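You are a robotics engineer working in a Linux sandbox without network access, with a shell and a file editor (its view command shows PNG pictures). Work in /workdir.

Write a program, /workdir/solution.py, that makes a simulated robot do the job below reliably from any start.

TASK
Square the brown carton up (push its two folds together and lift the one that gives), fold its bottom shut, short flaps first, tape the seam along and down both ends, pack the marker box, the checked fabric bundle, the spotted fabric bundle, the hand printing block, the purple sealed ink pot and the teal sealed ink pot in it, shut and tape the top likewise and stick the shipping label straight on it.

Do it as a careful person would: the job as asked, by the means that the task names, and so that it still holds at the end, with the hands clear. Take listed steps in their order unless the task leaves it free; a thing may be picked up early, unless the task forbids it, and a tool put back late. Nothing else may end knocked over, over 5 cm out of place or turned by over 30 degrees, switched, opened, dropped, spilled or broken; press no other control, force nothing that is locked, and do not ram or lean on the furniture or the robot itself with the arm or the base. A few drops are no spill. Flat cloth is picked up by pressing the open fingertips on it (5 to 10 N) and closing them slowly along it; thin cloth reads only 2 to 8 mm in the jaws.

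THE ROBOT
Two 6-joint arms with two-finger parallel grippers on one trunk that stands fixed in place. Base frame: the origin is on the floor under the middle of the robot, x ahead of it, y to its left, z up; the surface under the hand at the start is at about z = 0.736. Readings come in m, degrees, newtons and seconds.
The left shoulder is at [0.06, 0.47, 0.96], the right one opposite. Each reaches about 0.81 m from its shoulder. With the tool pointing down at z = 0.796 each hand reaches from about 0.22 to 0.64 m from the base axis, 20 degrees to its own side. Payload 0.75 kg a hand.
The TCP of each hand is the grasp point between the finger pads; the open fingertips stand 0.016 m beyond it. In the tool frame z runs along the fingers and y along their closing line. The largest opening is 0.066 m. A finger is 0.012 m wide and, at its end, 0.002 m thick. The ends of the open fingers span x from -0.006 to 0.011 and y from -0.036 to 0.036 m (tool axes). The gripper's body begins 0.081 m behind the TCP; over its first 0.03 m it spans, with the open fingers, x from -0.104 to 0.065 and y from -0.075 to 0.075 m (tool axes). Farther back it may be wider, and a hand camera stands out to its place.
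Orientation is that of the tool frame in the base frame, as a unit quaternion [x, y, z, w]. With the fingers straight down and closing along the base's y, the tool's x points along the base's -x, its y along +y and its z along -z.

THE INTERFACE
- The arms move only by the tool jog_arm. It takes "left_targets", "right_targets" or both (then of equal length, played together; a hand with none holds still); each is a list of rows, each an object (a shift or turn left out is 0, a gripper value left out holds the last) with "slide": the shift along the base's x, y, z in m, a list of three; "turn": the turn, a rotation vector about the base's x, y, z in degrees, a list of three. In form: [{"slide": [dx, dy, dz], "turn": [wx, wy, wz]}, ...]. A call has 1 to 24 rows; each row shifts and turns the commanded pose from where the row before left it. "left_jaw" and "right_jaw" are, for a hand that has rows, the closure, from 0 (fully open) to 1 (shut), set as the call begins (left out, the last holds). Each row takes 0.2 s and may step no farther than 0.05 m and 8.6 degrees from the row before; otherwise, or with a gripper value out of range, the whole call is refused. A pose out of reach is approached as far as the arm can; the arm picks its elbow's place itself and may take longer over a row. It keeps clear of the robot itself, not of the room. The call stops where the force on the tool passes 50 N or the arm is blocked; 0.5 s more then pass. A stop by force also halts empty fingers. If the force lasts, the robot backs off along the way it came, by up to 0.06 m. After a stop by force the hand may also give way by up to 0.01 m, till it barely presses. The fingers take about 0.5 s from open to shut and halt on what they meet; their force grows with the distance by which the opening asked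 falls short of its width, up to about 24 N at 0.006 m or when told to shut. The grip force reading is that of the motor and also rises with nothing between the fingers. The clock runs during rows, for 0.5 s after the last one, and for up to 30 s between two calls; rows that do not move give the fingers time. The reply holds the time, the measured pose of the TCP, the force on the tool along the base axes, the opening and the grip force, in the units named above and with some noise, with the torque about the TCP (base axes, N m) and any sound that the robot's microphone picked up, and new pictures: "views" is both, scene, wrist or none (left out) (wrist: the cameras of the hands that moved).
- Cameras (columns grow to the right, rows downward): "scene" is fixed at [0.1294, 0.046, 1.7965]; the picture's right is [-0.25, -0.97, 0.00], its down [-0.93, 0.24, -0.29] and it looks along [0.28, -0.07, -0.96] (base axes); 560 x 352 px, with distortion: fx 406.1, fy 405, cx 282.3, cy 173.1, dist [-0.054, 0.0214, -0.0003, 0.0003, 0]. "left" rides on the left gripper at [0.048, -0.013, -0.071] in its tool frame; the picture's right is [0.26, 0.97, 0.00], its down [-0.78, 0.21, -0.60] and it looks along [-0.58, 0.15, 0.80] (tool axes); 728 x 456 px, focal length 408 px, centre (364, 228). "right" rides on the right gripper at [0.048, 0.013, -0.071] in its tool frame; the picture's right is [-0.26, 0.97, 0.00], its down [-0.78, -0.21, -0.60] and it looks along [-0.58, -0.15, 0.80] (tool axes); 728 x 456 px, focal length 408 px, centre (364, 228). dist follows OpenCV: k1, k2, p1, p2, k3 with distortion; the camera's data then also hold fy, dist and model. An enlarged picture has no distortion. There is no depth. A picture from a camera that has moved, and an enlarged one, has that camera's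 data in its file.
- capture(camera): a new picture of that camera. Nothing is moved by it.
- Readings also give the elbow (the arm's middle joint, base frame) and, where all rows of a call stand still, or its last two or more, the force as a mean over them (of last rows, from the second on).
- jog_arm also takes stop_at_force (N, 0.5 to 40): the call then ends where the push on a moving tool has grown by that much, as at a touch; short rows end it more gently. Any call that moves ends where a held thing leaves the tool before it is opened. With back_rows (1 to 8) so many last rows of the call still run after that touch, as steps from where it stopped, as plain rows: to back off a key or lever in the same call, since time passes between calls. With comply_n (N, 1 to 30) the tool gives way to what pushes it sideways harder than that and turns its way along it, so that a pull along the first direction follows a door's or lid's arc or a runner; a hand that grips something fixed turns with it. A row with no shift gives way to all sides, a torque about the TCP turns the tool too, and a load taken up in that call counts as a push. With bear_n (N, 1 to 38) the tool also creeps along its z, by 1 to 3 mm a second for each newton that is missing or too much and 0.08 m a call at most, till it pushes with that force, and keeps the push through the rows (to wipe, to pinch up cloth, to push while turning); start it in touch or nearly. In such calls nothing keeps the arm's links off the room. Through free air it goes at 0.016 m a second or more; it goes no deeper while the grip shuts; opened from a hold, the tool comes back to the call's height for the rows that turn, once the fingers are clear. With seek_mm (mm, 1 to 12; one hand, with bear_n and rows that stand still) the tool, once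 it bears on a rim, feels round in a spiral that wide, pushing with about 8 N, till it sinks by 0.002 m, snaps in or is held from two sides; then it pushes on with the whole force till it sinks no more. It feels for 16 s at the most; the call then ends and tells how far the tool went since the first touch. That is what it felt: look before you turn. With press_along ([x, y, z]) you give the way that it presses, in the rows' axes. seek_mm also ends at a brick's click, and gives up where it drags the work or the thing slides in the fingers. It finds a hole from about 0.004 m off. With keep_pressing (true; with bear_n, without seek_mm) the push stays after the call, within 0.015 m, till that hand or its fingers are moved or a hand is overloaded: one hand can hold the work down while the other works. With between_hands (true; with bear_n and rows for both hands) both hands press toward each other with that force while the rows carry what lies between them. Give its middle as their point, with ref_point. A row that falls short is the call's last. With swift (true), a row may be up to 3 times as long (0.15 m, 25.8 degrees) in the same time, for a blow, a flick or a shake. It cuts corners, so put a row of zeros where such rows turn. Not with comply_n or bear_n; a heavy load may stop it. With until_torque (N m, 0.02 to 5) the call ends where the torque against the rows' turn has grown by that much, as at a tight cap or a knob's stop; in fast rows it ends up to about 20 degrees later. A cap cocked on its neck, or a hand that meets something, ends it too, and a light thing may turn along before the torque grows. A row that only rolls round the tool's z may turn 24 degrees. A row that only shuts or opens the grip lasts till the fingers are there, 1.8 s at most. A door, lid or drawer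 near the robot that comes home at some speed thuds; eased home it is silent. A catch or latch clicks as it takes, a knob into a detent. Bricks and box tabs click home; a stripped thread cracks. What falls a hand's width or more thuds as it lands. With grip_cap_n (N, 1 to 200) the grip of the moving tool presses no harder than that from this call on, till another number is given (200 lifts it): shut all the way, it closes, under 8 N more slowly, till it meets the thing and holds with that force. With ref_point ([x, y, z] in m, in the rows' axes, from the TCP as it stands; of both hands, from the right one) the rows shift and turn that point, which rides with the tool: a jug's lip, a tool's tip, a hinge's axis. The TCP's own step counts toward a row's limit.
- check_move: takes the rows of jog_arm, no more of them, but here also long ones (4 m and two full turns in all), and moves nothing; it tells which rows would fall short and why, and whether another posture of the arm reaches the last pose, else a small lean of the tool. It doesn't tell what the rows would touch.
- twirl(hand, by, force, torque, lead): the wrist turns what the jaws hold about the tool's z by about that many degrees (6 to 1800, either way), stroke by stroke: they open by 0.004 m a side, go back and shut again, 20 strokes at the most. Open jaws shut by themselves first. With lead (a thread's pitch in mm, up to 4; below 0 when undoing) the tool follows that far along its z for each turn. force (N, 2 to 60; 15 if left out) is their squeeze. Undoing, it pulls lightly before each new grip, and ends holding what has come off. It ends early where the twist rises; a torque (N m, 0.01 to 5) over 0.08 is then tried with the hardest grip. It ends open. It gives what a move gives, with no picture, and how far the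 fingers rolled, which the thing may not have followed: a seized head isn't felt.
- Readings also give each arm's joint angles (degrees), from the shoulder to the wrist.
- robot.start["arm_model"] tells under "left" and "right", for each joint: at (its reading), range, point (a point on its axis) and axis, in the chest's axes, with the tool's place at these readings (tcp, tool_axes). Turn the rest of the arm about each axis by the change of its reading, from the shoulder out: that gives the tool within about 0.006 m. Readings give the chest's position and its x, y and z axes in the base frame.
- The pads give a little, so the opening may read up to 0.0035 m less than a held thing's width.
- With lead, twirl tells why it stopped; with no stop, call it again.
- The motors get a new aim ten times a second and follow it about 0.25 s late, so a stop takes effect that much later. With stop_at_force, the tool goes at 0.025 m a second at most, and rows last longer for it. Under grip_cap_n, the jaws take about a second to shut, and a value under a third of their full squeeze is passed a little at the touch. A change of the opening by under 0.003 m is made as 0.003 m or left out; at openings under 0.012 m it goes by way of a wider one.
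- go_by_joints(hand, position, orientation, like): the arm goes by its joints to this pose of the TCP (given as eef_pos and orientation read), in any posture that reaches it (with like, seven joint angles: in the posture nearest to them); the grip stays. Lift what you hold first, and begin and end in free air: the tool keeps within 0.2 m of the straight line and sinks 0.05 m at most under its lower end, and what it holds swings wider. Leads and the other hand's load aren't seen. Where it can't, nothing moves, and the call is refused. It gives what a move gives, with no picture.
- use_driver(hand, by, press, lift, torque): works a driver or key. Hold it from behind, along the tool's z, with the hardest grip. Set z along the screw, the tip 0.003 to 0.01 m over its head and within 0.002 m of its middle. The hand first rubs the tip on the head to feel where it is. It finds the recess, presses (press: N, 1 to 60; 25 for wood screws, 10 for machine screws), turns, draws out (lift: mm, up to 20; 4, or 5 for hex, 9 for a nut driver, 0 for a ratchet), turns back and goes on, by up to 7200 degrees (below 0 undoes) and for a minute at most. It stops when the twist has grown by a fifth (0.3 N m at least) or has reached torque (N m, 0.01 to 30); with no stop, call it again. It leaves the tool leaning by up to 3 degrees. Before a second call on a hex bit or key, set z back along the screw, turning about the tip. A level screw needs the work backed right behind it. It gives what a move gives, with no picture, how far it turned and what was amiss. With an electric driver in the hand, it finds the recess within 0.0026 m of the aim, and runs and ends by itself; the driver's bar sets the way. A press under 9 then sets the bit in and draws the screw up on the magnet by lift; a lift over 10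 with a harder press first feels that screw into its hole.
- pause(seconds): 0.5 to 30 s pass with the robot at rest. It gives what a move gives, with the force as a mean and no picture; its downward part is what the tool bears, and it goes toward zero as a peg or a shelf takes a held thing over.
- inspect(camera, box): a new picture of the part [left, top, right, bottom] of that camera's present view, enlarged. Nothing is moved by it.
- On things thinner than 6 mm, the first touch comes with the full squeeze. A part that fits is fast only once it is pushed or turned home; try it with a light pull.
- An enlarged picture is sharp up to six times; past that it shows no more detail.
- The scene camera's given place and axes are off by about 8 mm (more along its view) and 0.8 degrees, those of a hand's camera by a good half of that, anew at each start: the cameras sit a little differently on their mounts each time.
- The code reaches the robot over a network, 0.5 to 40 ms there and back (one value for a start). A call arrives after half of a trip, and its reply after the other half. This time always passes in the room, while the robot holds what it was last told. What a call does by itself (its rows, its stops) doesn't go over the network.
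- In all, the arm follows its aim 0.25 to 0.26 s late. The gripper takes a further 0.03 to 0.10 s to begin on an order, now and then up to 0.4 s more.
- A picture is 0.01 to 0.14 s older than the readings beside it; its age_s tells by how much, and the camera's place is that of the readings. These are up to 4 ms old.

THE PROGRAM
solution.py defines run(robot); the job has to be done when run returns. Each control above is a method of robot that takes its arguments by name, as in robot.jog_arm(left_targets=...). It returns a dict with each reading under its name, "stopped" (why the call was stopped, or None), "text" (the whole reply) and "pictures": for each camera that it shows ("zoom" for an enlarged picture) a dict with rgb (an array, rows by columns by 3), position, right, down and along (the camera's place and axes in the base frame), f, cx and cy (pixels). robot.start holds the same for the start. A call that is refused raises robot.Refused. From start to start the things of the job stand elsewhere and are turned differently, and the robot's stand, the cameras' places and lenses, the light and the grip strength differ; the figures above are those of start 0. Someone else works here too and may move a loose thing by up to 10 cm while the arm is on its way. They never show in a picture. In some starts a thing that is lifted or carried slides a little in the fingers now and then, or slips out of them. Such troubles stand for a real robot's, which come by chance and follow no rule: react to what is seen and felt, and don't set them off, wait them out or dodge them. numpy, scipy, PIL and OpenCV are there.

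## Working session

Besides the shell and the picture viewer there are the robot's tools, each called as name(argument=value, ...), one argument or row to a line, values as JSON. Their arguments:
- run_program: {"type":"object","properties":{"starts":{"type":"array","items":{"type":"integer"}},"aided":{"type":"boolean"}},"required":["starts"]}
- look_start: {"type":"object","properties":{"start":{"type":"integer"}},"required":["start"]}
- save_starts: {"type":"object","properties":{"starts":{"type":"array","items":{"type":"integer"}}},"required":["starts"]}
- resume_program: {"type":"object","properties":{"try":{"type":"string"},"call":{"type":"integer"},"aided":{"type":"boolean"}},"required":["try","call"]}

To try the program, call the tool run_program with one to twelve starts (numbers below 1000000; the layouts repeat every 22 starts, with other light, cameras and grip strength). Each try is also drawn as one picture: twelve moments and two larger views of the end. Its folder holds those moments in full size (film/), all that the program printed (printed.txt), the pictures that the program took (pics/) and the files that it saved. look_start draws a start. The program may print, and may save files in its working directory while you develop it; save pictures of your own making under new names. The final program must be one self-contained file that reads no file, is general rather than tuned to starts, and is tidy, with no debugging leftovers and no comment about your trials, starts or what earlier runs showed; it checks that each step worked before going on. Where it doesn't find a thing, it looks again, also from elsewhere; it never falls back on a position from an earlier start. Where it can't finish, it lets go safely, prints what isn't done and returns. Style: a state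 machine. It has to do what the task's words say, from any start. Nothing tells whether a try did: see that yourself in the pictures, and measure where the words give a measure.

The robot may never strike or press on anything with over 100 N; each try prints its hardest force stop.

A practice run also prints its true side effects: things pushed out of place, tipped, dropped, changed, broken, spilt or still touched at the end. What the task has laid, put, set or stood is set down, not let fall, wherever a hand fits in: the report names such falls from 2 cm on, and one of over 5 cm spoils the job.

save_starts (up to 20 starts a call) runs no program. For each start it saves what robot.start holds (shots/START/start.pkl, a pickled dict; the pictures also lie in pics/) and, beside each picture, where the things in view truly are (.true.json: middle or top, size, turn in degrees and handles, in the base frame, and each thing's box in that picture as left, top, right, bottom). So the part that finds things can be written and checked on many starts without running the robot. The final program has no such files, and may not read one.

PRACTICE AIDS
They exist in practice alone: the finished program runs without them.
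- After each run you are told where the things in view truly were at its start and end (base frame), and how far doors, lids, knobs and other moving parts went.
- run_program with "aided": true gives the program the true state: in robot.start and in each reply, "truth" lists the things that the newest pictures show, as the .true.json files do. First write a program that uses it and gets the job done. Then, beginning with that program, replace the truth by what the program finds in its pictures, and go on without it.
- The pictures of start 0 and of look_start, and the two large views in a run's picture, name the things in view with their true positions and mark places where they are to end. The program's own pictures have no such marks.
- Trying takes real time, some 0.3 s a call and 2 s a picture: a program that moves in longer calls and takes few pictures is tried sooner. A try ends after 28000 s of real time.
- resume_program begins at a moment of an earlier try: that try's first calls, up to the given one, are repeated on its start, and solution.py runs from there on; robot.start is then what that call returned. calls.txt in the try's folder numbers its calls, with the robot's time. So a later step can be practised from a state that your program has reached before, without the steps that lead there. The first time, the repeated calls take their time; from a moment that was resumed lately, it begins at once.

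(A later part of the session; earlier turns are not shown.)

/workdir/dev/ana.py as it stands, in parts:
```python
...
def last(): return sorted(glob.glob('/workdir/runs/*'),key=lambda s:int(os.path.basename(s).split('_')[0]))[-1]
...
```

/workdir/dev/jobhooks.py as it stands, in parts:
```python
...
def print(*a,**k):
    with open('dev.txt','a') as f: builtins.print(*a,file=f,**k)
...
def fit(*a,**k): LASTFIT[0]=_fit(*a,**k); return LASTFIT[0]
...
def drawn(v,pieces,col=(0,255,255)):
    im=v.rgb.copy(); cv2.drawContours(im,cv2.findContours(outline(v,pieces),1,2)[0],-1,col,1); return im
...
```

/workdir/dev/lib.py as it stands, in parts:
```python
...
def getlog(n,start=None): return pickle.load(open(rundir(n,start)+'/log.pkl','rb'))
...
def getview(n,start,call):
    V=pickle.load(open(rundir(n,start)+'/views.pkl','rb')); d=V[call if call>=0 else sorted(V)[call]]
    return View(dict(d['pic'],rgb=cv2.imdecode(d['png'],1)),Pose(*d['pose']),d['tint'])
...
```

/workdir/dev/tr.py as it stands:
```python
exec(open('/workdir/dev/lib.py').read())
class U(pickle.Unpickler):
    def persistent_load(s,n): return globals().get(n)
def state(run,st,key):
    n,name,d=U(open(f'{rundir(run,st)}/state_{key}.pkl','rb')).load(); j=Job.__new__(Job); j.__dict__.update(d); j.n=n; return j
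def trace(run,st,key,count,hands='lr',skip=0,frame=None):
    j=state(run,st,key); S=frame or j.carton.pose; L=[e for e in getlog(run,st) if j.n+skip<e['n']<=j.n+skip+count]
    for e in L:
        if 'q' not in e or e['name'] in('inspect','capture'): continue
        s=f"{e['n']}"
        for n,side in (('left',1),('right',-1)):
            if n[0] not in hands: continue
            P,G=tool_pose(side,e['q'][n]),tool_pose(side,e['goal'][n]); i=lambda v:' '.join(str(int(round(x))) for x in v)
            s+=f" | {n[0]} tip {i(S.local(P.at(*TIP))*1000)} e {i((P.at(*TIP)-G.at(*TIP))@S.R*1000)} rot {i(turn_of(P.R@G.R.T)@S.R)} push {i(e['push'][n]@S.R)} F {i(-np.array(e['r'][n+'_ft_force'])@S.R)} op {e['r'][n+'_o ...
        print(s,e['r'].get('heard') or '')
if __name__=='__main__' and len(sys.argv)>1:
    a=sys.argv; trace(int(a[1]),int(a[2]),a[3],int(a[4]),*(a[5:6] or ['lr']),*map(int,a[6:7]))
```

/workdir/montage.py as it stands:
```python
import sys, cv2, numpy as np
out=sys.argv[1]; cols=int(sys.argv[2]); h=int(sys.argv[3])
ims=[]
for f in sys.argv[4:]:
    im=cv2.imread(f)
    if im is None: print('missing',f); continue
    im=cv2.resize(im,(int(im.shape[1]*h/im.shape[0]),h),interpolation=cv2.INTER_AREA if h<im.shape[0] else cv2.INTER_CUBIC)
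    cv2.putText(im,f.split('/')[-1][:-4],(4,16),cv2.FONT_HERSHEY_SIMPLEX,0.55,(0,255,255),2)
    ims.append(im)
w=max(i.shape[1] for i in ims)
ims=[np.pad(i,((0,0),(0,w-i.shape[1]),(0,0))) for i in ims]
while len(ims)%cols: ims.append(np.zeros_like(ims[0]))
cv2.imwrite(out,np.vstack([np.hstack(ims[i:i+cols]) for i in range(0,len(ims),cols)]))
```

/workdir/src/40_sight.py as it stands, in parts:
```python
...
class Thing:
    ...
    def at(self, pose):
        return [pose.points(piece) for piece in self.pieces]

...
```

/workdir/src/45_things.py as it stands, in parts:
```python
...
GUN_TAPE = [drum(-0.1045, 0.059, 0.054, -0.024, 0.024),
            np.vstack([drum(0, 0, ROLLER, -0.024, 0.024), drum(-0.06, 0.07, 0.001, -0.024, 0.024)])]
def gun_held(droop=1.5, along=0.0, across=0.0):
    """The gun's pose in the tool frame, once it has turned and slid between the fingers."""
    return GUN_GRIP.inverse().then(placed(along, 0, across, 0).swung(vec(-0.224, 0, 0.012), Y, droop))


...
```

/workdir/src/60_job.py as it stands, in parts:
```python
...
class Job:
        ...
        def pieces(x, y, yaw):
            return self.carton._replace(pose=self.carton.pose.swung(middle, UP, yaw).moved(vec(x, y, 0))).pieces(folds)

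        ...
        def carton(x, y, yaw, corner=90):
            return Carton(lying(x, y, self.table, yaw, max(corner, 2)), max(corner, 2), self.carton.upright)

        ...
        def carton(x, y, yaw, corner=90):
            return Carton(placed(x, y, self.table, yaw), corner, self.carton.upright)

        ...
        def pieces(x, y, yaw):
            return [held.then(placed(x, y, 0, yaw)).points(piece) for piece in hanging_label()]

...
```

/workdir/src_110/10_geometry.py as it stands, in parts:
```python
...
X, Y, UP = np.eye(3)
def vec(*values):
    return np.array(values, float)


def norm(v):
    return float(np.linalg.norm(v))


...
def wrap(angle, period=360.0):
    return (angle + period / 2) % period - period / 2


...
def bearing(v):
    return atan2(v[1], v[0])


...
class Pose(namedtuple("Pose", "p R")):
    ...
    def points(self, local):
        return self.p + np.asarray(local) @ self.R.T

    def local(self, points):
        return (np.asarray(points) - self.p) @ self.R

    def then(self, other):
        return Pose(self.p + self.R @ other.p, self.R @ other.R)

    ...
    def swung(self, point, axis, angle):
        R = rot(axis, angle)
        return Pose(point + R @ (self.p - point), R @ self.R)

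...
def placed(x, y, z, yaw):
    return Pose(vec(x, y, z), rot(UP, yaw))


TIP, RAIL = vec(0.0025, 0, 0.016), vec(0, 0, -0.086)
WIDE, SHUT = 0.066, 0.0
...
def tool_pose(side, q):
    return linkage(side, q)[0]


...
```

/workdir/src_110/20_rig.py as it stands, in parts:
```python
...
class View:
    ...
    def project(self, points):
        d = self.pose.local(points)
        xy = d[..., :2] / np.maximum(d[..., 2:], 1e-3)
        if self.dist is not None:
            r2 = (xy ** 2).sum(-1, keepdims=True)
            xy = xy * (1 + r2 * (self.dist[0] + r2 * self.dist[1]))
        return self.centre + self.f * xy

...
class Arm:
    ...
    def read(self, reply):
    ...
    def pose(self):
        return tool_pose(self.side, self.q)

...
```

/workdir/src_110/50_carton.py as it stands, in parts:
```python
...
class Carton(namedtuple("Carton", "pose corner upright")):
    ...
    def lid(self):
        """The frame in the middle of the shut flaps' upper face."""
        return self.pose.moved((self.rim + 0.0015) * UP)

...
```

View /workdir/runs/114_start15/film.png

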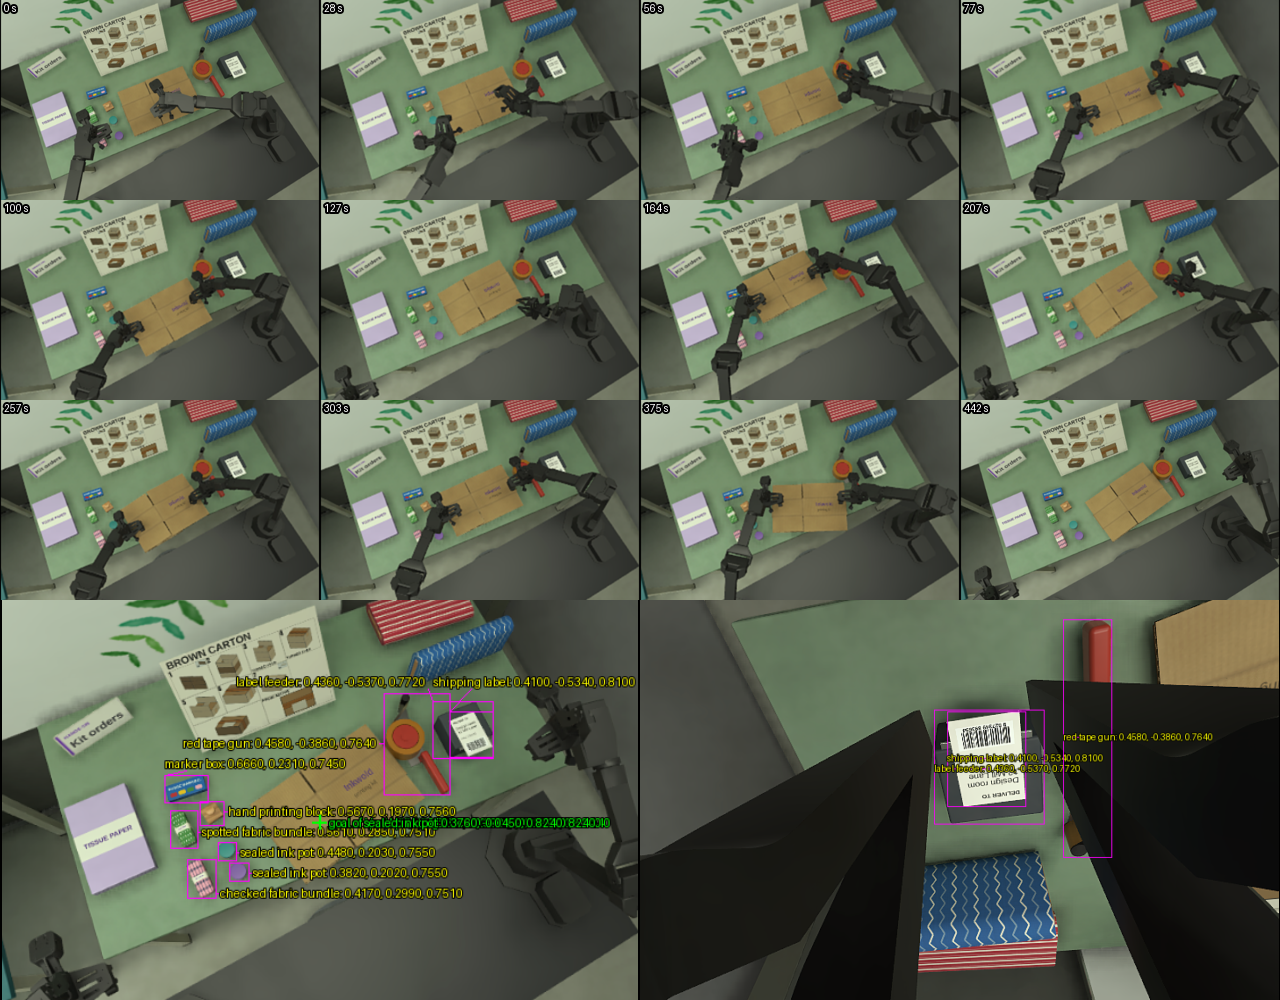

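```bash
cd /workdir && cat > tmp/b.py <<'E'
exec(open('/workdir/dev/cv.py').read())
import os; a=sys.argv
for run,st in [tuple(map(int,x.split('_'))) for x in a[1:]]:
    j=state(run,st,os.environ.get('K','square_up')); print('--',run,st,j.crease_site)
    for e in getlog(run,st):
        if not j.n<e['n']<=j.n+26 or 'q' not in e or e['name'] in('inspect','capture'): continue
        s=f"{e['n']}"; i=lambda v:' '.join(str(int(round(x))) for x in v); pts=[]
        for n,side in (('left',1),('right',-1)):
            P,G=tool_pose(side,e['q'][n]),tool_pose(side,e['goal'][n]); pp=TIP+side*WIDE/2*Y; pts.append(P.at(*pp))
            s+=f" |{n[0]} {i((P.at(*pp)-j.crease_site*vec(1,1,0)-getattr(j,n).table*UP)*1000)} e {i((P.at(*pp)-G.at(*pp))*1000)} p {i(e['push'][n][1:])}"
        if pts[0][2]-j.table<float(os.environ.get('Z',0.05)) or pts[0][2]-j.table>0.2: continue
        T=e['r'].get('truth') or []; wl=[x['now'] if 'back' not in x['name'] else 180-x['now'] for x in T if x['name'].endswith('wall')]; c=[x for x in T if x['name']=='brown carton']
        print(s,round(norm(pts[0]-pts[1])*1000),wl and round(wl[0]),c and (i((c[0]['centre']-j.crease_site*vec(1,1,0)-j.table*UP)*1000),c[0]['yaw'],c[0]['tilt']),e['r'].get('heard') or '')
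E
python3 tmp/b.py 114_15 110_11 114_10 114_7; K=square_up1 python3 tmp/b.py 114_15; grep -h -A1 "== .* square_up" runs/11[034]_*/dev.txt | grep -o "th [0-9]*" | tr '\n' ' '
```

```text
-- 114 15 [ 0.35   -0.11    0.0035]
85 |l 0 235 54 e 0 0 -1 p -8 0 |r 4 -161 57 e 4 1 2 p 8 0 396 32 ('4 118 26', -89.0, 12) 
86 |l 121 232 54 e -4 -3 -1 p -8 0 |r 124 -158 57 e -1 4 2 p 8 0 390 35 ('124 115 26', -90.0, 12) 
87 |l 121 228 64 e -4 -3 -4 p -10 -1 |r 125 -150 70 e 0 7 2 p 10 -2 378 43 ('124 112 31', -90.0, 15) 
88 |l 115 208 100 e -10 -9 -5 p -9 -3 |r 121 -126 104 e -4 10 -1 p 8 -5 334 67 ('119 99 49', -89.0, 24) 
89 |l 126 278 130 e 1 1 -1 p 0 0 |r 126 -195 130 e 1 1 -1 p 0 0 473 14 ('119 103 1', -90.0, 0) thud
-- 110 11 [ 0.35   -0.12    0.0035]
87 |l 1 234 54 e 1 0 -1 p -8 0 |r 2 -161 57 e 2 1 2 p 8 0 396 32 ('3 113 27', -91.0, 13) 
88 |l 124 234 55 e -1 0 1 p -8 0 |r 125 -162 54 e 0 0 -1 p 8 0 397 31 ('126 110 28', -91.0, 13) 
89 |l 125 231 67 e 0 0 -1 p -10 -1 |r 125 -157 68 e 0 0 -1 p 10 -2 389 39 ('127 109 33', -91.0, 16) 
90 |l 125 218 104 e 0 1 -2 p -9 -3 |r 126 -137 104 e 1 -1 -1 p 8 -5 355 62 ('126 103 50', -91.0, 24) 
91 |l 125 205 128 e 0 2 -4 p -9 -4 |r 126 -120 124 e 1 -1 -1 p 8 -6 325 78 ('126 96 62', -91.0, 31) 
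92 |l 125 194 144 e 0 3 -4 p -8 -5 |r 126 -110 134 e 1 -1 0 p 7 -6 305 87 ('126 90 70', -91.0, 36) 
93 |l 113 171 154 e -12 -9 -8 p -8 -5 |r 117 -91 135 e -8 8 -7 p 7 -7 262 101 ('115 70 75', -91.0, 39) 
94 |l 125 240 188 e 0 0 1 p 0 0 |r 123 -158 165 e -2 0 -2 p 0 0 399 31 ('137 71 0', -102.0, 0) thud
-- 114 10 [ 0.35   -0.095   0.0035]
89 |l -1 254 69 e -1 -1 -1 p 0 0 |r -2 -163 8 e -2 7 2 p 5 0 421 2 ('0 131 2', -89.0, 0) 
101 |l -5 257 103 e 0 1 1 p 0 0 |r -4 -171 108 e -1 -2 1 p 0 0 428 2 ('-1 131 2', -89.0, 0) 
-- 114 7 [ 0.35   -0.085   0.0035]
83 |l 0 233 55 e 0 -1 0 p -8 0 |r 0 -161 56 e 0 1 1 p 8 0 394 31 ('6 118 27', -90.0, 12) 
84 |l 123 233 55 e -2 -2 0 p -8 0 |r 124 -161 58 e -1 1 3 p 8 0 394 31 ('128 117 28', -91.0, 12) 
85 |l 123 229 68 e -2 -2 0 p -10 -1 |r 125 -157 69 e 0 1 1 p 10 -2 386 38 ('129 115 34', -90.0, 16) 
86 |l 123 215 104 e -2 -2 -1 p -9 -3 |r 125 -136 106 e 0 0 1 p 8 -5 352 62 ('129 108 52', -90.0, 25) 
87 |l 123 202 129 e -2 0 -3 p -9 -4 |r 125 -122 123 e 0 -3 -2 p 8 -6 324 77 ('128 101 64', -90.0, 32) 
88 |l 123 191 144 e -2 0 -4 p -8 -5 |r 125 -114 130 e 0 -5 -3 p 7 -6 306 85 ('129 96 72', -90.0, 36) 
89 |l 123 180 158 e -2 0 -4 p -8 -5 |r 126 -103 140 e 1 -4 -2 p 7 -7 284 94 ('129 90 79', -90.0, 40) 
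90 |l 123 200 132 e -2 -2 0 p -9 -4 |r 125 -118 127 e 0 1 2 p 8 -6 319 79 ('128 101 66', -90.0, 32) 
91 |l 123 228 72 e -2 -2 1 p -10 -2 |r 125 -155 72 e 0 0 1 p 9 -3 384 41 ('129 115 36', -90.0, 17) 
92 |l 125 289 97 e 0 -1 0 p 0 0 |r 124 -216 97 e -1 0 0 p 0 0 505 26 ('120 122 2', -90.0, 0) 
-- 114 15 [ 0.35   -0.11    0.0035]
143 |l 1 234 55 e 1 0 0 p -8 0 |r 2 -159 57 e 2 3 2 p 8 0 393 35 ('8 119 31', -84.0, 14) 
144 |l 124 233 55 e -1 -1 0 p -8 0 |r 123 -159 57 e -2 3 2 p 8 0 393 34 ('130 118 32', -85.0, 14) 
145 |l 125 229 66 e 0 -2 -2 p -10 -1 |r 124 -153 68 e -1 4 0 p 10 -2 383 42 ('132 116 37', -85.0, 17) 
146 |l 114 207 100 e -11 -10 -5 p -9 -3 |r 120 -126 102 e -5 10 -4 p 8 -5 333 68 ('125 106 54', -82.0, 26) 
147 |l 124 278 131 e -1 1 0 p 0 0 |r 122 -196 130 e -3 0 0 p 0 0 473 13 ('122 136 7', -85.0, 4) 
th 26 th 31 th 28 th 27 th 25 th 24 th 25 th 26 th 31 th 24 th 26 th 26 th 25 th 25 th 25 th 24 th 26 th 27 th 32 th 24 th 13 th 13 th 12 th 27 th 26 th 24 th 24 th 27 
```

```bash
cd /workdir && sed -n 1,70p src/40_sight.py; sed -n 8,16p runs/114_start5/dev.txt | cut -c1-130; cat > tmp/a.py <<'E'
exec(open('/workdir/dev/cv.py').read())
j=state(114,5,'stand_up'); print(j.n,j.carton.corner,j.carton.middle)
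v=getview(114,5,j.n); im=drawn(v,j.carton.pieces()); cv2.imwrite('/workdir/tmp/m.png',im[:,:,::-1])
E
python3 tmp/a.py
```

```text
# ------------------------------------------------------------------- sight
# A thing is a list of convex pieces and a set of colours. It is found by moving its outline about until that
# covers as much of its colours, and as little of the table, as it can.

TABLE = 0.736


def brick(low, high):
    return np.array(list(itertools.product(*zip(low, high))), float)


def drum(x, y, radius, low, high):
    return np.array([vec(x, y, z) + radius * heading(a) for a in range(0, 360, 15) for z in (low, high)])


def outline(view, pieces):
    mask = np.zeros(view.rgb.shape[:2], np.uint8)
    for piece in pieces:
        ahead = piece[view.pose.local(piece)[:, 2] > 0.01]
        if len(ahead):
            cv2.fillConvexPoly(mask, cv2.convexHull(np.int32(np.clip(view.project(ahead), -4000, 4000) * 16)), 1, shift=4)
    return mask


def fit(views, colours, shape, guess, steps, stiffness=0.0, doubt=0.0):
    """The numbers, near a guess, for which `shape` gives the pieces that fit the views best; `stiffness` is the
    cost of a step from the guess, and `doubt` that of each pixel covered."""
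    evidence = [view.evidence(colours) - doubt for view in views]
    guess, steps = vec(*guess), vec(*steps)

    def misfit(change):
        pieces = shape(*(guess + change * steps))
        covered = sum(float(np.vdot(e, outline(view, pieces))) for view, e in zip(views, evidence))
        return stiffness * change @ change - covered

    change = np.zeros(len(guess))
    for size in (1, -0.6, 0.25):
        simplex = np.vstack([change, change + size * np.eye(len(guess))])
        change = optimize.minimize(misfit, change, method="Nelder-Mead",
                                   options={"initial_simplex": simplex, "xatol": 0.02, "fatol": 5}).x
    return guess + change * steps


def share(view, colours, region):
    """How much of a region of a view shows these colours."""
    return float(view.painted(*colours)[region > 0].sum() / max(np.count_nonzero(region), 1))


def blobs(view, colours, height, size, count=8):
    """The places at a height where patches of these colours and of about this size show, the clearest first."""
    cell = size / 12
    grid = np.stack(np.meshgrid(np.arange(0.1, 0.95, cell), np.arange(-0.85, 0.85, cell), [height]), -1)[:, :, 0]
    columns, rows = np.float32(view.project(grid)).transpose(2, 0, 1)
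    plan = cv2.remap(np.float32(view.painted(*colours)), columns, rows, cv2.INTER_LINEAR)
    patch = cv2.GaussianBlur(plan, (0, 0), 3.5) - cv2.GaussianBlur(plan, (0, 0), 8)
    peaks = (patch == cv2.dilate(patch, np.ones((9, 9)))) & (patch > 0.08)
    return grid[peaks][np.argsort(-patch[peaks])[:count]]


def table_tint(views):
    """How the table's top looks to a camera: it is the least red of the large things there."""
    grid = np.array([(x, y, TABLE) for x in np.arange(0.36, 0.8, 0.01) for y in np.arange(-0.65, 0.5, 0.01)])
    samples = []
    for view in views:
        pixels = view.project(grid)
        columns, rows = np.int32(pixels[view.shows(pixels)]).T
        samples.append(view.shades[rows, columns])
    samples = np.vstack(samples)
== 73 square_up t=97 k=1.10
square_up: the folds do not give
== 84 review_tube t=108 k=1.10
      card 0.88 table 0.016== 97 stand_up t=130 k=1.10
101 NOTE right hand out of reach, approached as far as the arm can: row 5 (row 5: the arm would meet the robot's body; short by 0.
stand_up: a pose was out of reach
== 101 review_tube1 t=138 k=1.10
      card 0.87 table 0.005== 110 stand_up1 t=152 k=1.10
114 NOTE right hand out of reach, approached as far as the arm can: row 8 (row 8: the arm would meet the robot's body; short by 0.
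97 24.34508498771597 [ 0.3356 -0.0169  0.7691]
```

View /workdir/tmp/m.png

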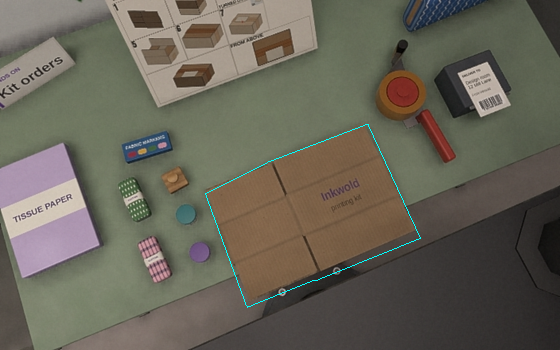

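```bash
cd /workdir && sed -n 26,58p runs/114_start18/dev.txt | cut -c1-130; sed -n 156,172p runs/114_start18/dev.txt | cut -c1-130; python3 dev/tr.py 114 18 tape_near_end 16 r 5| cut -c1-140;  python3 dev/tr.py 114 18 tape_near_end2 16 r 5| cut -c1-140
```

```text
      card 0.65 table 0.016   193  seen [ 0.414 -0.049] 51 th 90/88 err [ 2.  0. -1.] -0.1 t90 
      site off 4 1
       
== 194 take_gun t=295 k=0.74
    tape g scene [-3. -3.] 0 hand [-5. -4.] 2 sh 0.79
== 207 tape_near_end t=315 k=0.74
   gun err [1. 0. 2.] 82
   near end rips 0 snaps 0 calls 7 [   2. -124.   -7.]
tape_near_end: the tape did not run onto the near end
== 220 review_flaps t=334 k=0.74
      lid l lag [-3. -5.  2.]
      card 0.64 table 0.019   239  seen [ 0.414 -0.05 ] 51 th 90/88 err [ 3.  1. -1.] -0.1 t90 
      site off 4 1
== 239 take_gun1 t=366 k=0.74
    tape g scene [-3. -2.] 1 hand [-6. -3.] 2 sh 0.78
== 254 tape_near_end1 t=387 k=0.74
   gun err [1. 1. 1.] 83
   near end rips 0 snaps 0 calls 8 [   2. -122.   -6.]
tape_near_end: the tape did not run onto the near end
== 268 review_flaps1 t=406 k=0.74
      lid l lag [-3. -5.  2.]
      card 0.64 table 0.018   287  seen [ 0.414 -0.05 ] 51 th 90/88 err [ 3.  1. -1.] -0.5 t90 
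      site off 4 0
== 287 take_gun2 t=440 k=0.74
    tape g scene [-4. -2.] 1 hand [-6. -3.] 2 sh 0.76
== 302 tape_near_end2 t=461 k=0.74
   gun err [-0.  1.  5.] 89
   near end rips 1 snaps 0 calls 8 [  -0. -121.  -11.]
== 318 tape_seam t=482 k=0.74
   near half rips 7 snaps 0 calls 17 [ 4. 11. 22.]
      lid l lag [ 0. -1. -0.]
   far half rips 4 snaps 0 calls 12 [  5. 111.  19.]
== 359 tape_far_end t=531 k=0.74
      card 0.66 table 0.020   753  seen [ 0.412 -0.037] 52 th 90/89 err [0. 2. 1.] 0.9 t90 
      site off 3 1
       
== 754 take_gun3 t=1132 k=0.64
    tape g scene [-3. -2.] 0 hand [-6. -4.] 2 sh 0.74
766 STOPPED stopped in row 10 (right hand): the force on the tool passed its limit at 59 N (the readings are fro
take_gun: stopped in row 10 (right hand): the force on the tool passed its limit at 59 N (the readings are from after the stop); t
== 766 review_flaps2 t=1146 k=0.64
      lid l lag [-3. -6.  4.]
      card 0.66 table 0.021   776  seen [ 0.411 -0.037] 52 th 90/89 err [-1.  2.  1.] 1.1 t90 
      site off 3 1
== 776 take_gun4 t=1161 k=0.64
    tape g scene [-3. -2.] 1 hand [-6. -3.] 2 sh 0.74
786 STOPPED stopped in row 10 (right hand): the force on the tool passed its limit at 51 N (the readings are fro
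take_gun: stopped in row 10 (right hand): the force on the tool passed its limit at 51 N (the readings are from after the stop); t
== 786 review_flaps3 t=1173 k=0.64
      lid l lag [-3. -5.  2.]
213 | r tip 24 -207 339 e -2 -7 -16 rot 0 2 0 push 0 0 0 F -19 11 0 op 21.8 
214 | r tip 23 -199 300 e -3 -6 -14 rot 0 2 0 push 0 0 0 F -12 7 2 op 21.8 
215 | r tip 24 -195 306 e -1 -2 -8 rot 0 1 0 push 0 0 0 F -16 9 4 op 21.8 
216 | r tip 25 -195 313 e 0 -2 -1 rot 0 0 0 push 0 0 0 F -5 3 10 op 21.8 
217 | r tip 26 -181 311 e 1 3 -2 rot 1 0 0 push 0 5 0 F -17 14 3 op 22.5 
218 | r tip 27 -178 323 e 1 6 -1 rot 2 0 -1 push 0 5 1 F -3 7 12 op 22.9 
219 | r tip 27 -178 334 e 2 6 -1 rot 2 0 -1 push 0 5 1 F -4 7 11 op 22.9 
220 | r tip 27 -178 347 e 1 6 1 rot 2 0 -1 push 0 5 1 F -4 7 11 op 22.9 
221 | r tip 24 -200 407 e -1 0 -8 rot 1 1 0 push 0 0 0 F 16 -9 12 op 22.3 
222 | r tip -92 -221 384 e 1 2 -12 rot 2 1 0 push 0 0 0 F -13 7 1 op 22.3 
223 | r tip -101 -271 457 e 1 0 -15 rot 2 1 0 push 0 0 0 F -9 6 4 op 22.3 
224 | r tip -204 -255 409 e 1 -1 -10 rot 1 1 0 push 0 0 0 F -9 7 4 op 22.3 
225 | r tip -270 -216 52 e -2 0 -3 rot 0 1 0 push 0 0 0 F -1 1 0 op 22.3 
226 | r tip -270 -215 52 e -2 2 -3 rot 0 0 0 push 0 0 0 F -6 3 13 op 22.3 
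227 | r tip -268 -215 56 e 0 1 1 rot 0 0 1 push 0 0 0 F -1 -3 16 op 22.3 
228 | r tip -267 -217 56 e 0 0 1 rot 0 -1 0 push 0 0 0 F 4 -4 0 op 22.3 
309 | r tip 26 -198 336 e 4 2 -15 rot 1 1 0 push 0 0 0 F -21 11 -1 op 22.3 
310 | r tip 25 -191 297 e 2 2 -12 rot 1 1 0 push 0 0 0 F -17 9 1 op 22.3 
311 | r tip 23 -191 304 e 1 2 -5 rot 1 0 0 push 0 0 0 F -6 2 11 op 22.3 
312 | r tip 24 -194 314 e 2 -1 5 rot 0 -1 0 push 0 0 0 F -17 10 2 op 22.3 
313 | r tip 21 -192 306 e -2 1 -3 rot 0 0 0 push 0 0 0 F -12 6 4 op 22.3 
314 | r tip 23 -178 304 e 1 6 -5 rot 1 1 0 push 0 5 0 F -17 13 1 op 22.7 
315 | r tip 23 -175 317 e 1 8 -3 rot 2 1 0 push 0 5 1 F -3 6 11 op 22.9 
316 | r tip 23 -175 328 e 1 9 -3 rot 2 1 0 push 0 5 1 F -4 6 11 op 22.9 
317 | r tip 23 -175 338 e 1 9 -4 rot 2 1 0 push 0 5 1 F -4 6 11 op 22.9 rip
318 | r tip 20 -184 369 e -2 2 -2 rot 0 0 0 push 0 0 0 F 12 -6 10 op 22.5 
319 | r tip 17 -171 368 e -5 -9 -2 rot -1 0 0 push 0 0 0 F -19 10 -3 op 22.5 
320 | r tip 22 -157 372 e 0 5 1 rot 0 0 0 push 0 0 0 F 13 -7 10 op 22.5 
321 | r tip 24 -155 371 e 1 7 1 rot 1 0 0 push 0 0 0 F 15 -7 11 op 22.5 
322 | r tip 22 -160 371 e 0 2 1 rot 1 0 0 push 0 0 0 F 10 -6 7 op 22.5 
323 | r tip 21 -164 370 e -1 -2 9 rot 1 -1 -1 push 0 0 -6 F -11 6 -12 op 22.5 rip
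```

```bash
cd /workdir && cat > tmp/c.py <<'E'
exec(open('/workdir/dev/cv.py').read())
i=lambda v:' '.join(str(int(round(x))) for x in v)
for spec in sys.argv[1:]:
    run,st,key,skip,cnt=spec.split(','); run,st,skip,cnt=map(int,(run,st,skip,cnt))
    j=state(run,st,key); print(spec)
    for e in getlog(run,st):
        if j.n+skip<e['n']<=j.n+skip+cnt and e['r'].get('truth') and 'right_opening' in e['r']:
            T={t['name']:t for t in e['r']['truth']}; g=T.get('red tape gun'); c=T.get('brown carton')
            G=tool_pose(-1,e['q']['right']).then(gun_held()); Lp=tool_pose(1,e['q']['left']).at(*TIP)
            print(e['n'],'roller',i(j.carton.lid.local(G.p)*1000),'gun',g and (i(j.carton.lid.local(g['centre'])*1000),i((G.local(g['centre'])-(-0.1415,0.0505,-0.002))*1000),g['yaw'],g['tilt']),'cart',c and (i(j.carton.lid.local(c['centre'])*1000),c['yaw'],c['tilt']),'L',i(j.carton.lid.local(Lp)*1000),e['r']['right_opening'],round(e['r']['right_grip_force']),i(e['push']['right']@j.carton.pose.R),e['r'].get('heard') or '')
E
python3 tmp/c.py 114,18,tape_near_end,7,6 114,7,tape_near_end,7,7 114,13,tape_near_end,7,7; grep -h "near end rips" runs/11[04]_*/dev.txt | tr '\n' ';' | sed 's/ *near end rips//g; s/snaps 0 calls//g'
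```

```text
114,18,tape_near_end,7,6
215 roller 13 -146 -48 gun ('-1 -209 87', '1 1 7', 174.0, 86) cart ('-90 2 -51', -39.0, 90) L 6 50 3 0.0218 26 0 0 0 
216 roller 17 -146 -41 gun ('1 -209 94', '1 0 6', 165.0, 88) cart ('-90 2 -51', -39.0, 90) L 6 50 3 0.0218 26 0 0 0 
217 roller 17 -129 -42 gun ('1 -196 92', '1 2 6', 176.0, 88) cart ('-90 2 -51', -39.0, 90) L 6 50 3 0.0225 26 0 5 0 
218 roller 18 -125 -29 gun ('3 -193 104', '1 2 5', 169.0, 89) cart ('-90 2 -51', -39.0, 90) L 6 50 3 0.0229 26 0 5 1 
219 roller 19 -124 -18 gun ('4 -194 115', '1 3 5', 153.0, 89) cart ('-90 2 -51', -39.0, 90) L 6 50 3 0.0229 26 0 5 1 
220 roller 18 -124 -5 gun ('4 -193 127', '2 2 5', 146.0, 90) cart ('-90 2 -51', -39.0, 90) L 6 50 3 0.0229 26 0 5 1 
114,7,tape_near_end,7,7
220 roller 10 -146 -55 gun ('2 -212 79', '1 2 2', 179.0, 85) cart ('-85 -2 -52', -39.0, 90) L 6 51 3 0.0218 32 0 0 0 
221 roller 17 -146 -47 gun ('6 -210 88', '1 1 2', 174.0, 87) cart ('-85 -2 -52', -39.0, 90) L 6 51 3 0.0218 32 0 0 0 
222 roller 18 -145 -41 gun ('5 -209 94', '1 2 3', 171.0, 87) cart ('-85 -2 -52', -39.0, 90) L 6 51 3 0.0218 32 0 0 0 
223 roller 15 -143 -43 gun ('4 -208 92', '1 2 3', 174.0, 87) cart ('-85 -2 -52', -39.0, 90) L 6 51 3 0.0218 32 0 0 0 
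224 roller 14 -135 -45 gun ('4 -201 90', '0 2 3', 175.0, 87) cart ('-85 -2 -52', -39.0, 90) L 6 51 3 0.0219 32 0 5 0 rip
225 roller 15 -133 -33 gun ('4 -200 101', '1 3 2', 173.0, 87) cart ('-86 -3 -52', -39.0, 90) L 5 51 3 0.0219 32 0 5 1 
226 roller 15 -133 -21 gun ('4 -200 113', '1 3 2', 173.0, 87) cart ('-86 -3 -52', -39.0, 90) L 5 51 3 0.0219 32 0 5 1 
114,13,tape_near_end,7,7
217 roller -11 -147 -60 gun ('-12 -212 82', '-5 3 8', -151.0, 86) cart ('-92 3 -51', -45.0, 90) L 9 51 4 0.0226 33 0 0 0 
218 roller -4 -143 -54 gun ('-7 -209 89', '-6 2 8', -162.0, 88) cart ('-92 3 -51', -45.0, 90) L 9 51 4 0.0226 33 0 0 0 
219 roller -1 -145 -49 gun ('-7 -210 93', '-5 2 9', -171.0, 89) cart ('-92 3 -51', -45.0, 90) L 9 51 4 0.0226 33 0 0 0 
220 roller 0 -144 -48 gun ('-7 -209 94', '-5 2 9', 174.0, 89) cart ('-92 3 -51', -45.0, 90) L 9 51 4 0.0226 33 0 0 0 
221 roller 2 -123 -45 gun ('-3 -192 96', '-6 2 8', 158.0, 89) cart ('-92 2 -51', -45.0, 90) L 9 51 4 0.0226 33 0 5 0 rip
222 roller 1 -122 -33 gun ('-4 -192 107', '-5 3 8', 156.0, 89) cart ('-92 2 -51', -45.0, 90) L 9 51 4 0.0226 33 0 5 1 
223 roller 1 -122 -22 gun ('-5 -191 119', '-5 2 8', 157.0, 89) cart ('-92 2 -51', -45.0, 90) L 9 51 4 0.0226 33 0 5 1 
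 2  7 [  -1. -128.   -8.]; 2  8 [  -2. -128.   -8.]; 2  7 [  -1. -133.   -7.]; 2  7 [   1. -134.  -11.]; 2  8 [   1. -128.   -7.]; 2  8 [  -1. -128.   -9.]; 2  7 [   1. -124.   -7.]; 3  6 [   0. -124.  -15.]; 2  8 [   1. -133.   -7.]; 2  8 [  -2. -132.  -11.]; 1  8 [   1. -123.   -8.]; 1  8 [   1. -125.   -7.]; 2  8 [   1. -130.   -7.]; 2  8 [  -1. -135.   -9.]; 3  8 [   2. -125.   -6.]; 2  8 [   1. -131.   -7.]; 0  7 [   2. -124.   -7.]; 0  8 [   2. -122.   -6.]; 1  8 [  -0. -121.  -11.]; 2  7 [   2. -121.   -5.]; 2  8 [   1. -135.   -9.]; 3  7 [   2. -121.   -8.]; 2  8 [   3. -122.   -8.]; 2  8 [  -1. -134.  -10.]; 2  8 [   1. -134.   -9.];
```

```bash
cd /workdir && cat > tmp/a.py <<'E'
exec(open('/workdir/dev/cv.py').read())
j=state(114,18,'tape_near_end'); V=pickle.load(open('/workdir/runs/114_start18/views.pkl','rb')); print([(n,v['cam']) for n,v in V.items() if 194<n<222])
ims=[]
for n in [n for n in V if 195<n<214]:
    v=getview(114,18,n); im=v.rgb.copy()
    if n<207:
        G=j.gun.pose
        for x in np.arange(-0.3,0.03,0.02):
            for y in np.arange(-0.04,0.12,0.02): cv2.circle(im,tuple(np.int32(v.project(G.at(x,y,0)))),2 if abs(x)+abs(y)<1e-6 else 1,(0,255,255) if abs(y)>1e-6 else (255,255,0),-1)
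    cv2.imwrite(f'/workdir/tmp/g{n}.png',im[:,:,::-1]); ims.append(f'tmp/g{n}.png')
print(*ims,file=open('/workdir/tmp/l.txt','w'))
E
python3 tmp/a.py; python3 montage.py tmp/m.png 2 480 $(cat tmp/l.txt)
```

```text
[(195, 'zoom'), (196, 'zoom'), (202, 'right'), (211, 'left'), (212, 'zoom')]
```

View /workdir/tmp/m.png

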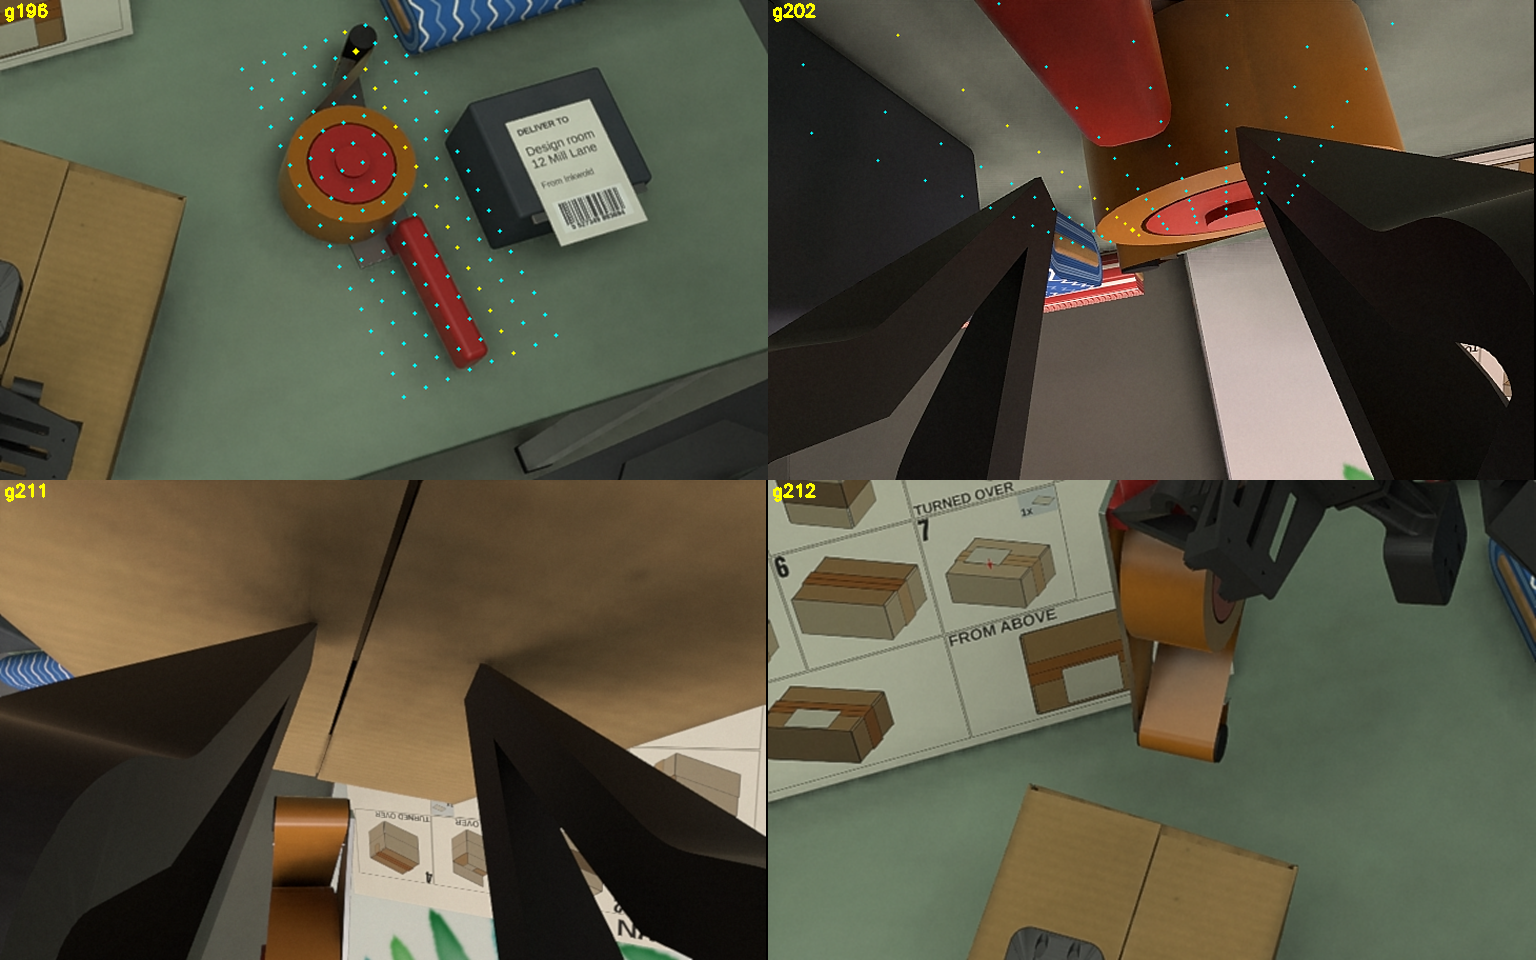

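```bash
cd /workdir && cat > tmp/d.py <<'E'
exec(open('/workdir/dev/cv.py').read())
import glob,os
for f in sorted(glob.glob('/workdir/runs/%s_start*/state_tape_near_end*.pkl'%sys.argv[1])):
    run,st=map(int,f.split('/')[-2].split('_start')); key=f.split('state_')[1][:-4]
    j=state(run,st,key); L=[e for e in getlog(run,st) if e['n']>j.n]; s=''; ys=[]; first=None; wl=None
    V=pickle.load(open(f'/workdir/runs/{run}_start{st}/views.pkl','rb')); ns=[n for n in V if j.n<n<j.n+9][:2]
    for e in L[:20]:
        if 'push' in e and (e['push']['right']@j.carton.pose.R)[1]>4:
            s+='r' if 'rip' in (e['r'].get('heard') or '') else '.'; first=first or e; last=e
    T=[t for e in getlog(run,st) if j.n-20<e['n']<=first['n'] for t in e['r'].get('truth') or []][::-1]
    c=[t for t in T if t['name']=='brown carton'][0]; wl=[x['now'] if 'back' not in x['name'] else 180-x['now'] for x in T if x['name'].endswith('wall')]
    G=tool_pose(-1,first['q']['right']).then(gun_held())
    views=[getview(run,st,n) for n in ns]; P=tool_pose(-1,[e for e in L if e['n']==ns[0]][0]['q']['right'])
    def tape(d,a,c,roll): return [P.then(gun_held(d,a,c).then(placed(0,0,0,0).swung(vec(0,0.034,0),X,roll))).points(p) for p in GUN_TAPE]
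    sl=fit(views,('tape',),tape,(1.5,0,0,0),(3,0.004,0.002,3),stiffness=10,doubt=0.25)
    print(run,st,key[13:],s,'y',round(j.carton.lid.local(G.p)[1]*1000),round(j.carton.lid.local(tool_pose(-1,last['q']['right']).then(gun_held()).p)[1]*1000),'op',first['r']['right_opening'],last['r']['right_opening'],'axle',round(wrap(bearing(G.R[:,2])-j.carton.pose.yaw,180),1),'cyaw',round(wrap(c['yaw']+90-j.carton.pose.yaw,180),1),'wall',wl and wl[0]-90,'roll',sl[3].round(1))
E
python3 tmp/d.py '11[04]' | sed 's/\(\.[0-9]\)[0-9]\{8,\}/\1/'
```

```text
110 0  r..r y -132 -128 op 0.0219 0.0223 axle -0.3 cyaw 0.2 wall -0.0 roll -12.1
110 0 1 r..r y -134 -128 op 0.0219 0.0224 axle -0.7 cyaw -0.2 wall -0.2 roll -10.3
110 11  r..r y -135 -132 op 0.022 0.0217 axle -1.0 cyaw -1.0 wall -1.2 roll -10.5
110 11 1 r..r y -134 -134 op 0.022 0.0217 axle -0.9 cyaw -1.4 wall -0.7 roll -10.2
110 17  r..r y -131 -128 op 0.0222 0.0222 axle -0.7 cyaw 0.2 wall 0.4 roll -2.7
110 17 1 r..r y -132 -128 op 0.0222 0.0222 axle -0.8 cyaw 0.5 wall 0.2 roll -5.8Traceback (most recent call last):
  File "/workdir/tmp/d.py", line 10, in <module>
    T=[t for e in getlog(run,st) if j.n-20<e['n']<=first['n'] for t in e['r'].get('truth') or []][::-1]
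                                                   ~~~~~^^^^^
TypeError: 'NoneType' object is not subscriptable
```

```bash
cd /workdir && python3 - <<'E'
s=open('tmp/d.py').read()
s=s.replace("    T=[t for","    if not first: continue\n    T=[t for").replace("    views=[","    #").replace("    def tape(","    #").replace("    sl=fit","    #").replace(",'roll',sl[3].round(1)",",'tilt',round(math.degrees(math.asin(G.R[2,2])),1),'lean',round(math.degrees(math.asin(-(G.R[:,0]@j.carton.pose.R)[1])),1)")
open('tmp/d.py','w').write(s)
E
python3 tmp/d.py '1[01][0-9]' | sed 's/\(\.[0-9]\)[0-9]\{8,\}/\1/'
```

```text
102 11  r..r y -134 -134 op 0.0217 0.022 axle -1.1 cyaw -0.9 wall -0.2 tilt -3.7 lean -5.9
102 13  r..r y -124 -124 op 0.0226 0.0226 axle -0.4 cyaw -0.1 wall -1.5 tilt -0.2 lean -6.6
102 3  rr.. y -123 -123 op 0.0227 0.0227 axle -0.3 cyaw 1.1 wall -1.7 tilt -0.1 lean -6.7
102 4  .... y -125 -126 op 0.0223 0.0223 axle -0.4 cyaw 0.6 wall -2.2 tilt -1.0 lean -6.5
102 6  r.r. y -137 -135 op 0.0219 0.0219 axle -0.5 cyaw 0.3 wall -2.2 tilt -2.7 lean -5.2
105 17  r..r y -132 -127 op 0.0218 0.0222 axle -0.7 cyaw 0.3 wall -0.5 tilt -2.2 lean -6.1
105 6  r..r y -135 -134 op 0.0219 0.0219 axle -0.7 cyaw 0.0 wall -2.0 tilt -4.1 lean -5.4
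105 6 1 rr.r y -134 -133 op 0.0218 0.0219 axle -0.8 cyaw -0.2 wall -1.0 tilt -2.6 lean -5.6
106 4  rr.. y -125 -124 op 0.0225 0.0225 axle -0.4 cyaw -0.1 wall -2.2 tilt -0.5 lean -6.6
110 0  r..r y -132 -128 op 0.0219 0.0223 axle -0.3 cyaw 0.2 wall -0.0 tilt -1.3 lean -5.8
110 0 1 r..r y -134 -128 op 0.0219 0.0224 axle -0.7 cyaw -0.2 wall -0.2 tilt -3.2 lean -5.6
110 11  r..r y -135 -132 op 0.022 0.0217 axle -1.0 cyaw -1.0 wall -1.2 tilt -2.9 lean -5.7
110 11 1 r..r y -134 -134 op 0.022 0.0217 axle -0.9 cyaw -1.4 wall -0.7 tilt -3.0 lean -5.9
110 17  r..r y -131 -128 op 0.0222 0.0222 axle -0.7 cyaw 0.2 wall 0.4 tilt -4.5 lean -5.8
110 17 1 r..r y -132 -128 op 0.0222 0.0222 axle -0.8 cyaw 0.5 wall 0.2 tilt -3.7 lean -5.7
110 4  r.r. y -125 -125 op 0.0225 0.0225 axle -0.3 cyaw -0.1 wall 1.2 tilt -0.8 lean -6.3
110 4 1 rr.r y -125 -125 op 0.0223 0.0225 axle -0.4 cyaw 0.1 wall 1.2 tilt 0.0 lean -6.8
114 10  r..r y -135 -133 op 0.0219 0.0219 axle -0.7 cyaw 2.0 wall -2.2 tilt -3.1 lean -5.4
114 10 1 r..r y -135 -132 op 0.0219 0.0219 axle -0.7 cyaw 0.3 wall -1.0 tilt -3.4 lean -5.3
114 13  r... y -123 -122 op 0.0226 0.0226 axle -0.1 cyaw -0.5 wall -1.2 tilt 0.3 lean -6.7
114 13 1 .r.. y -125 -125 op 0.0226 0.0226 axle -0.3 cyaw -1.3 wall -1.0 tilt -0.4 lean -6.1
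114 14  r.r. y -130 -130 op 0.0218 0.0218 axle -0.5 cyaw 1.1 wall -2.2 tilt -4.1 lean -5.8
114 14 1 r.r. y -135 -135 op 0.0218 0.0218 axle -0.5 cyaw 1.0 wall -1.2 tilt -4.6 lean -5.1
114 16  rr.r y -125 -125 op 0.0224 0.0224 axle -0.6 cyaw 0.2 wall -1.4 tilt 0.1 lean -6.7
114 16 1 r.r. y -136 -131 op 0.022 0.022 axle -0.3 cyaw 0.3 wall -1.0 tilt -3.9 lean -5.2
114 18  .... y -129 -124 op 0.0225 0.0229 axle -0.8 cyaw 0.1 wall -2.2 tilt -4.5 lean -6.1
114 18 1 .... y -126 -122 op 0.0225 0.0229 axle -0.9 cyaw 0.1 wall -2.2 tilt -3.7 lean -6.4
114 18 2 ...r y -126 -121 op 0.0227 0.0229 axle 0.1 cyaw 0.5 wall -2.2 tilt 1.1 lean -6.3
114 19  r..r y -121 -121 op 0.0228 0.0228 axle 0.2 cyaw 0.7 wall 0.2 tilt 1.1 lean -6.7
114 19 1 r.r. y -135 -135 op 0.0218 0.0218 axle -0.7 cyaw 0.9 wall 0.2 tilt -3.5 lean -5.4
114 3  .rrr y -122 -122 op 0.0227 0.0227 axle -0.6 cyaw 2.0 wall -2.2 tilt 0.0 lean -6.9
114 3 1 .r.r y -122 -123 op 0.0227 0.0227 axle -0.3 cyaw -0.5 wall -0.5 tilt 1.1 lean -6.7
114 7  r..r y -135 -134 op 0.0219 0.0219 axle -0.4 cyaw -0.0 wall -0.2 tilt -4.0 lean -5.6
114 7 1 r..r y -134 -133 op 0.0219 0.0219 axle -1.0 cyaw -0.7 wall -0.2 tilt -3.5 lean -5.6
```

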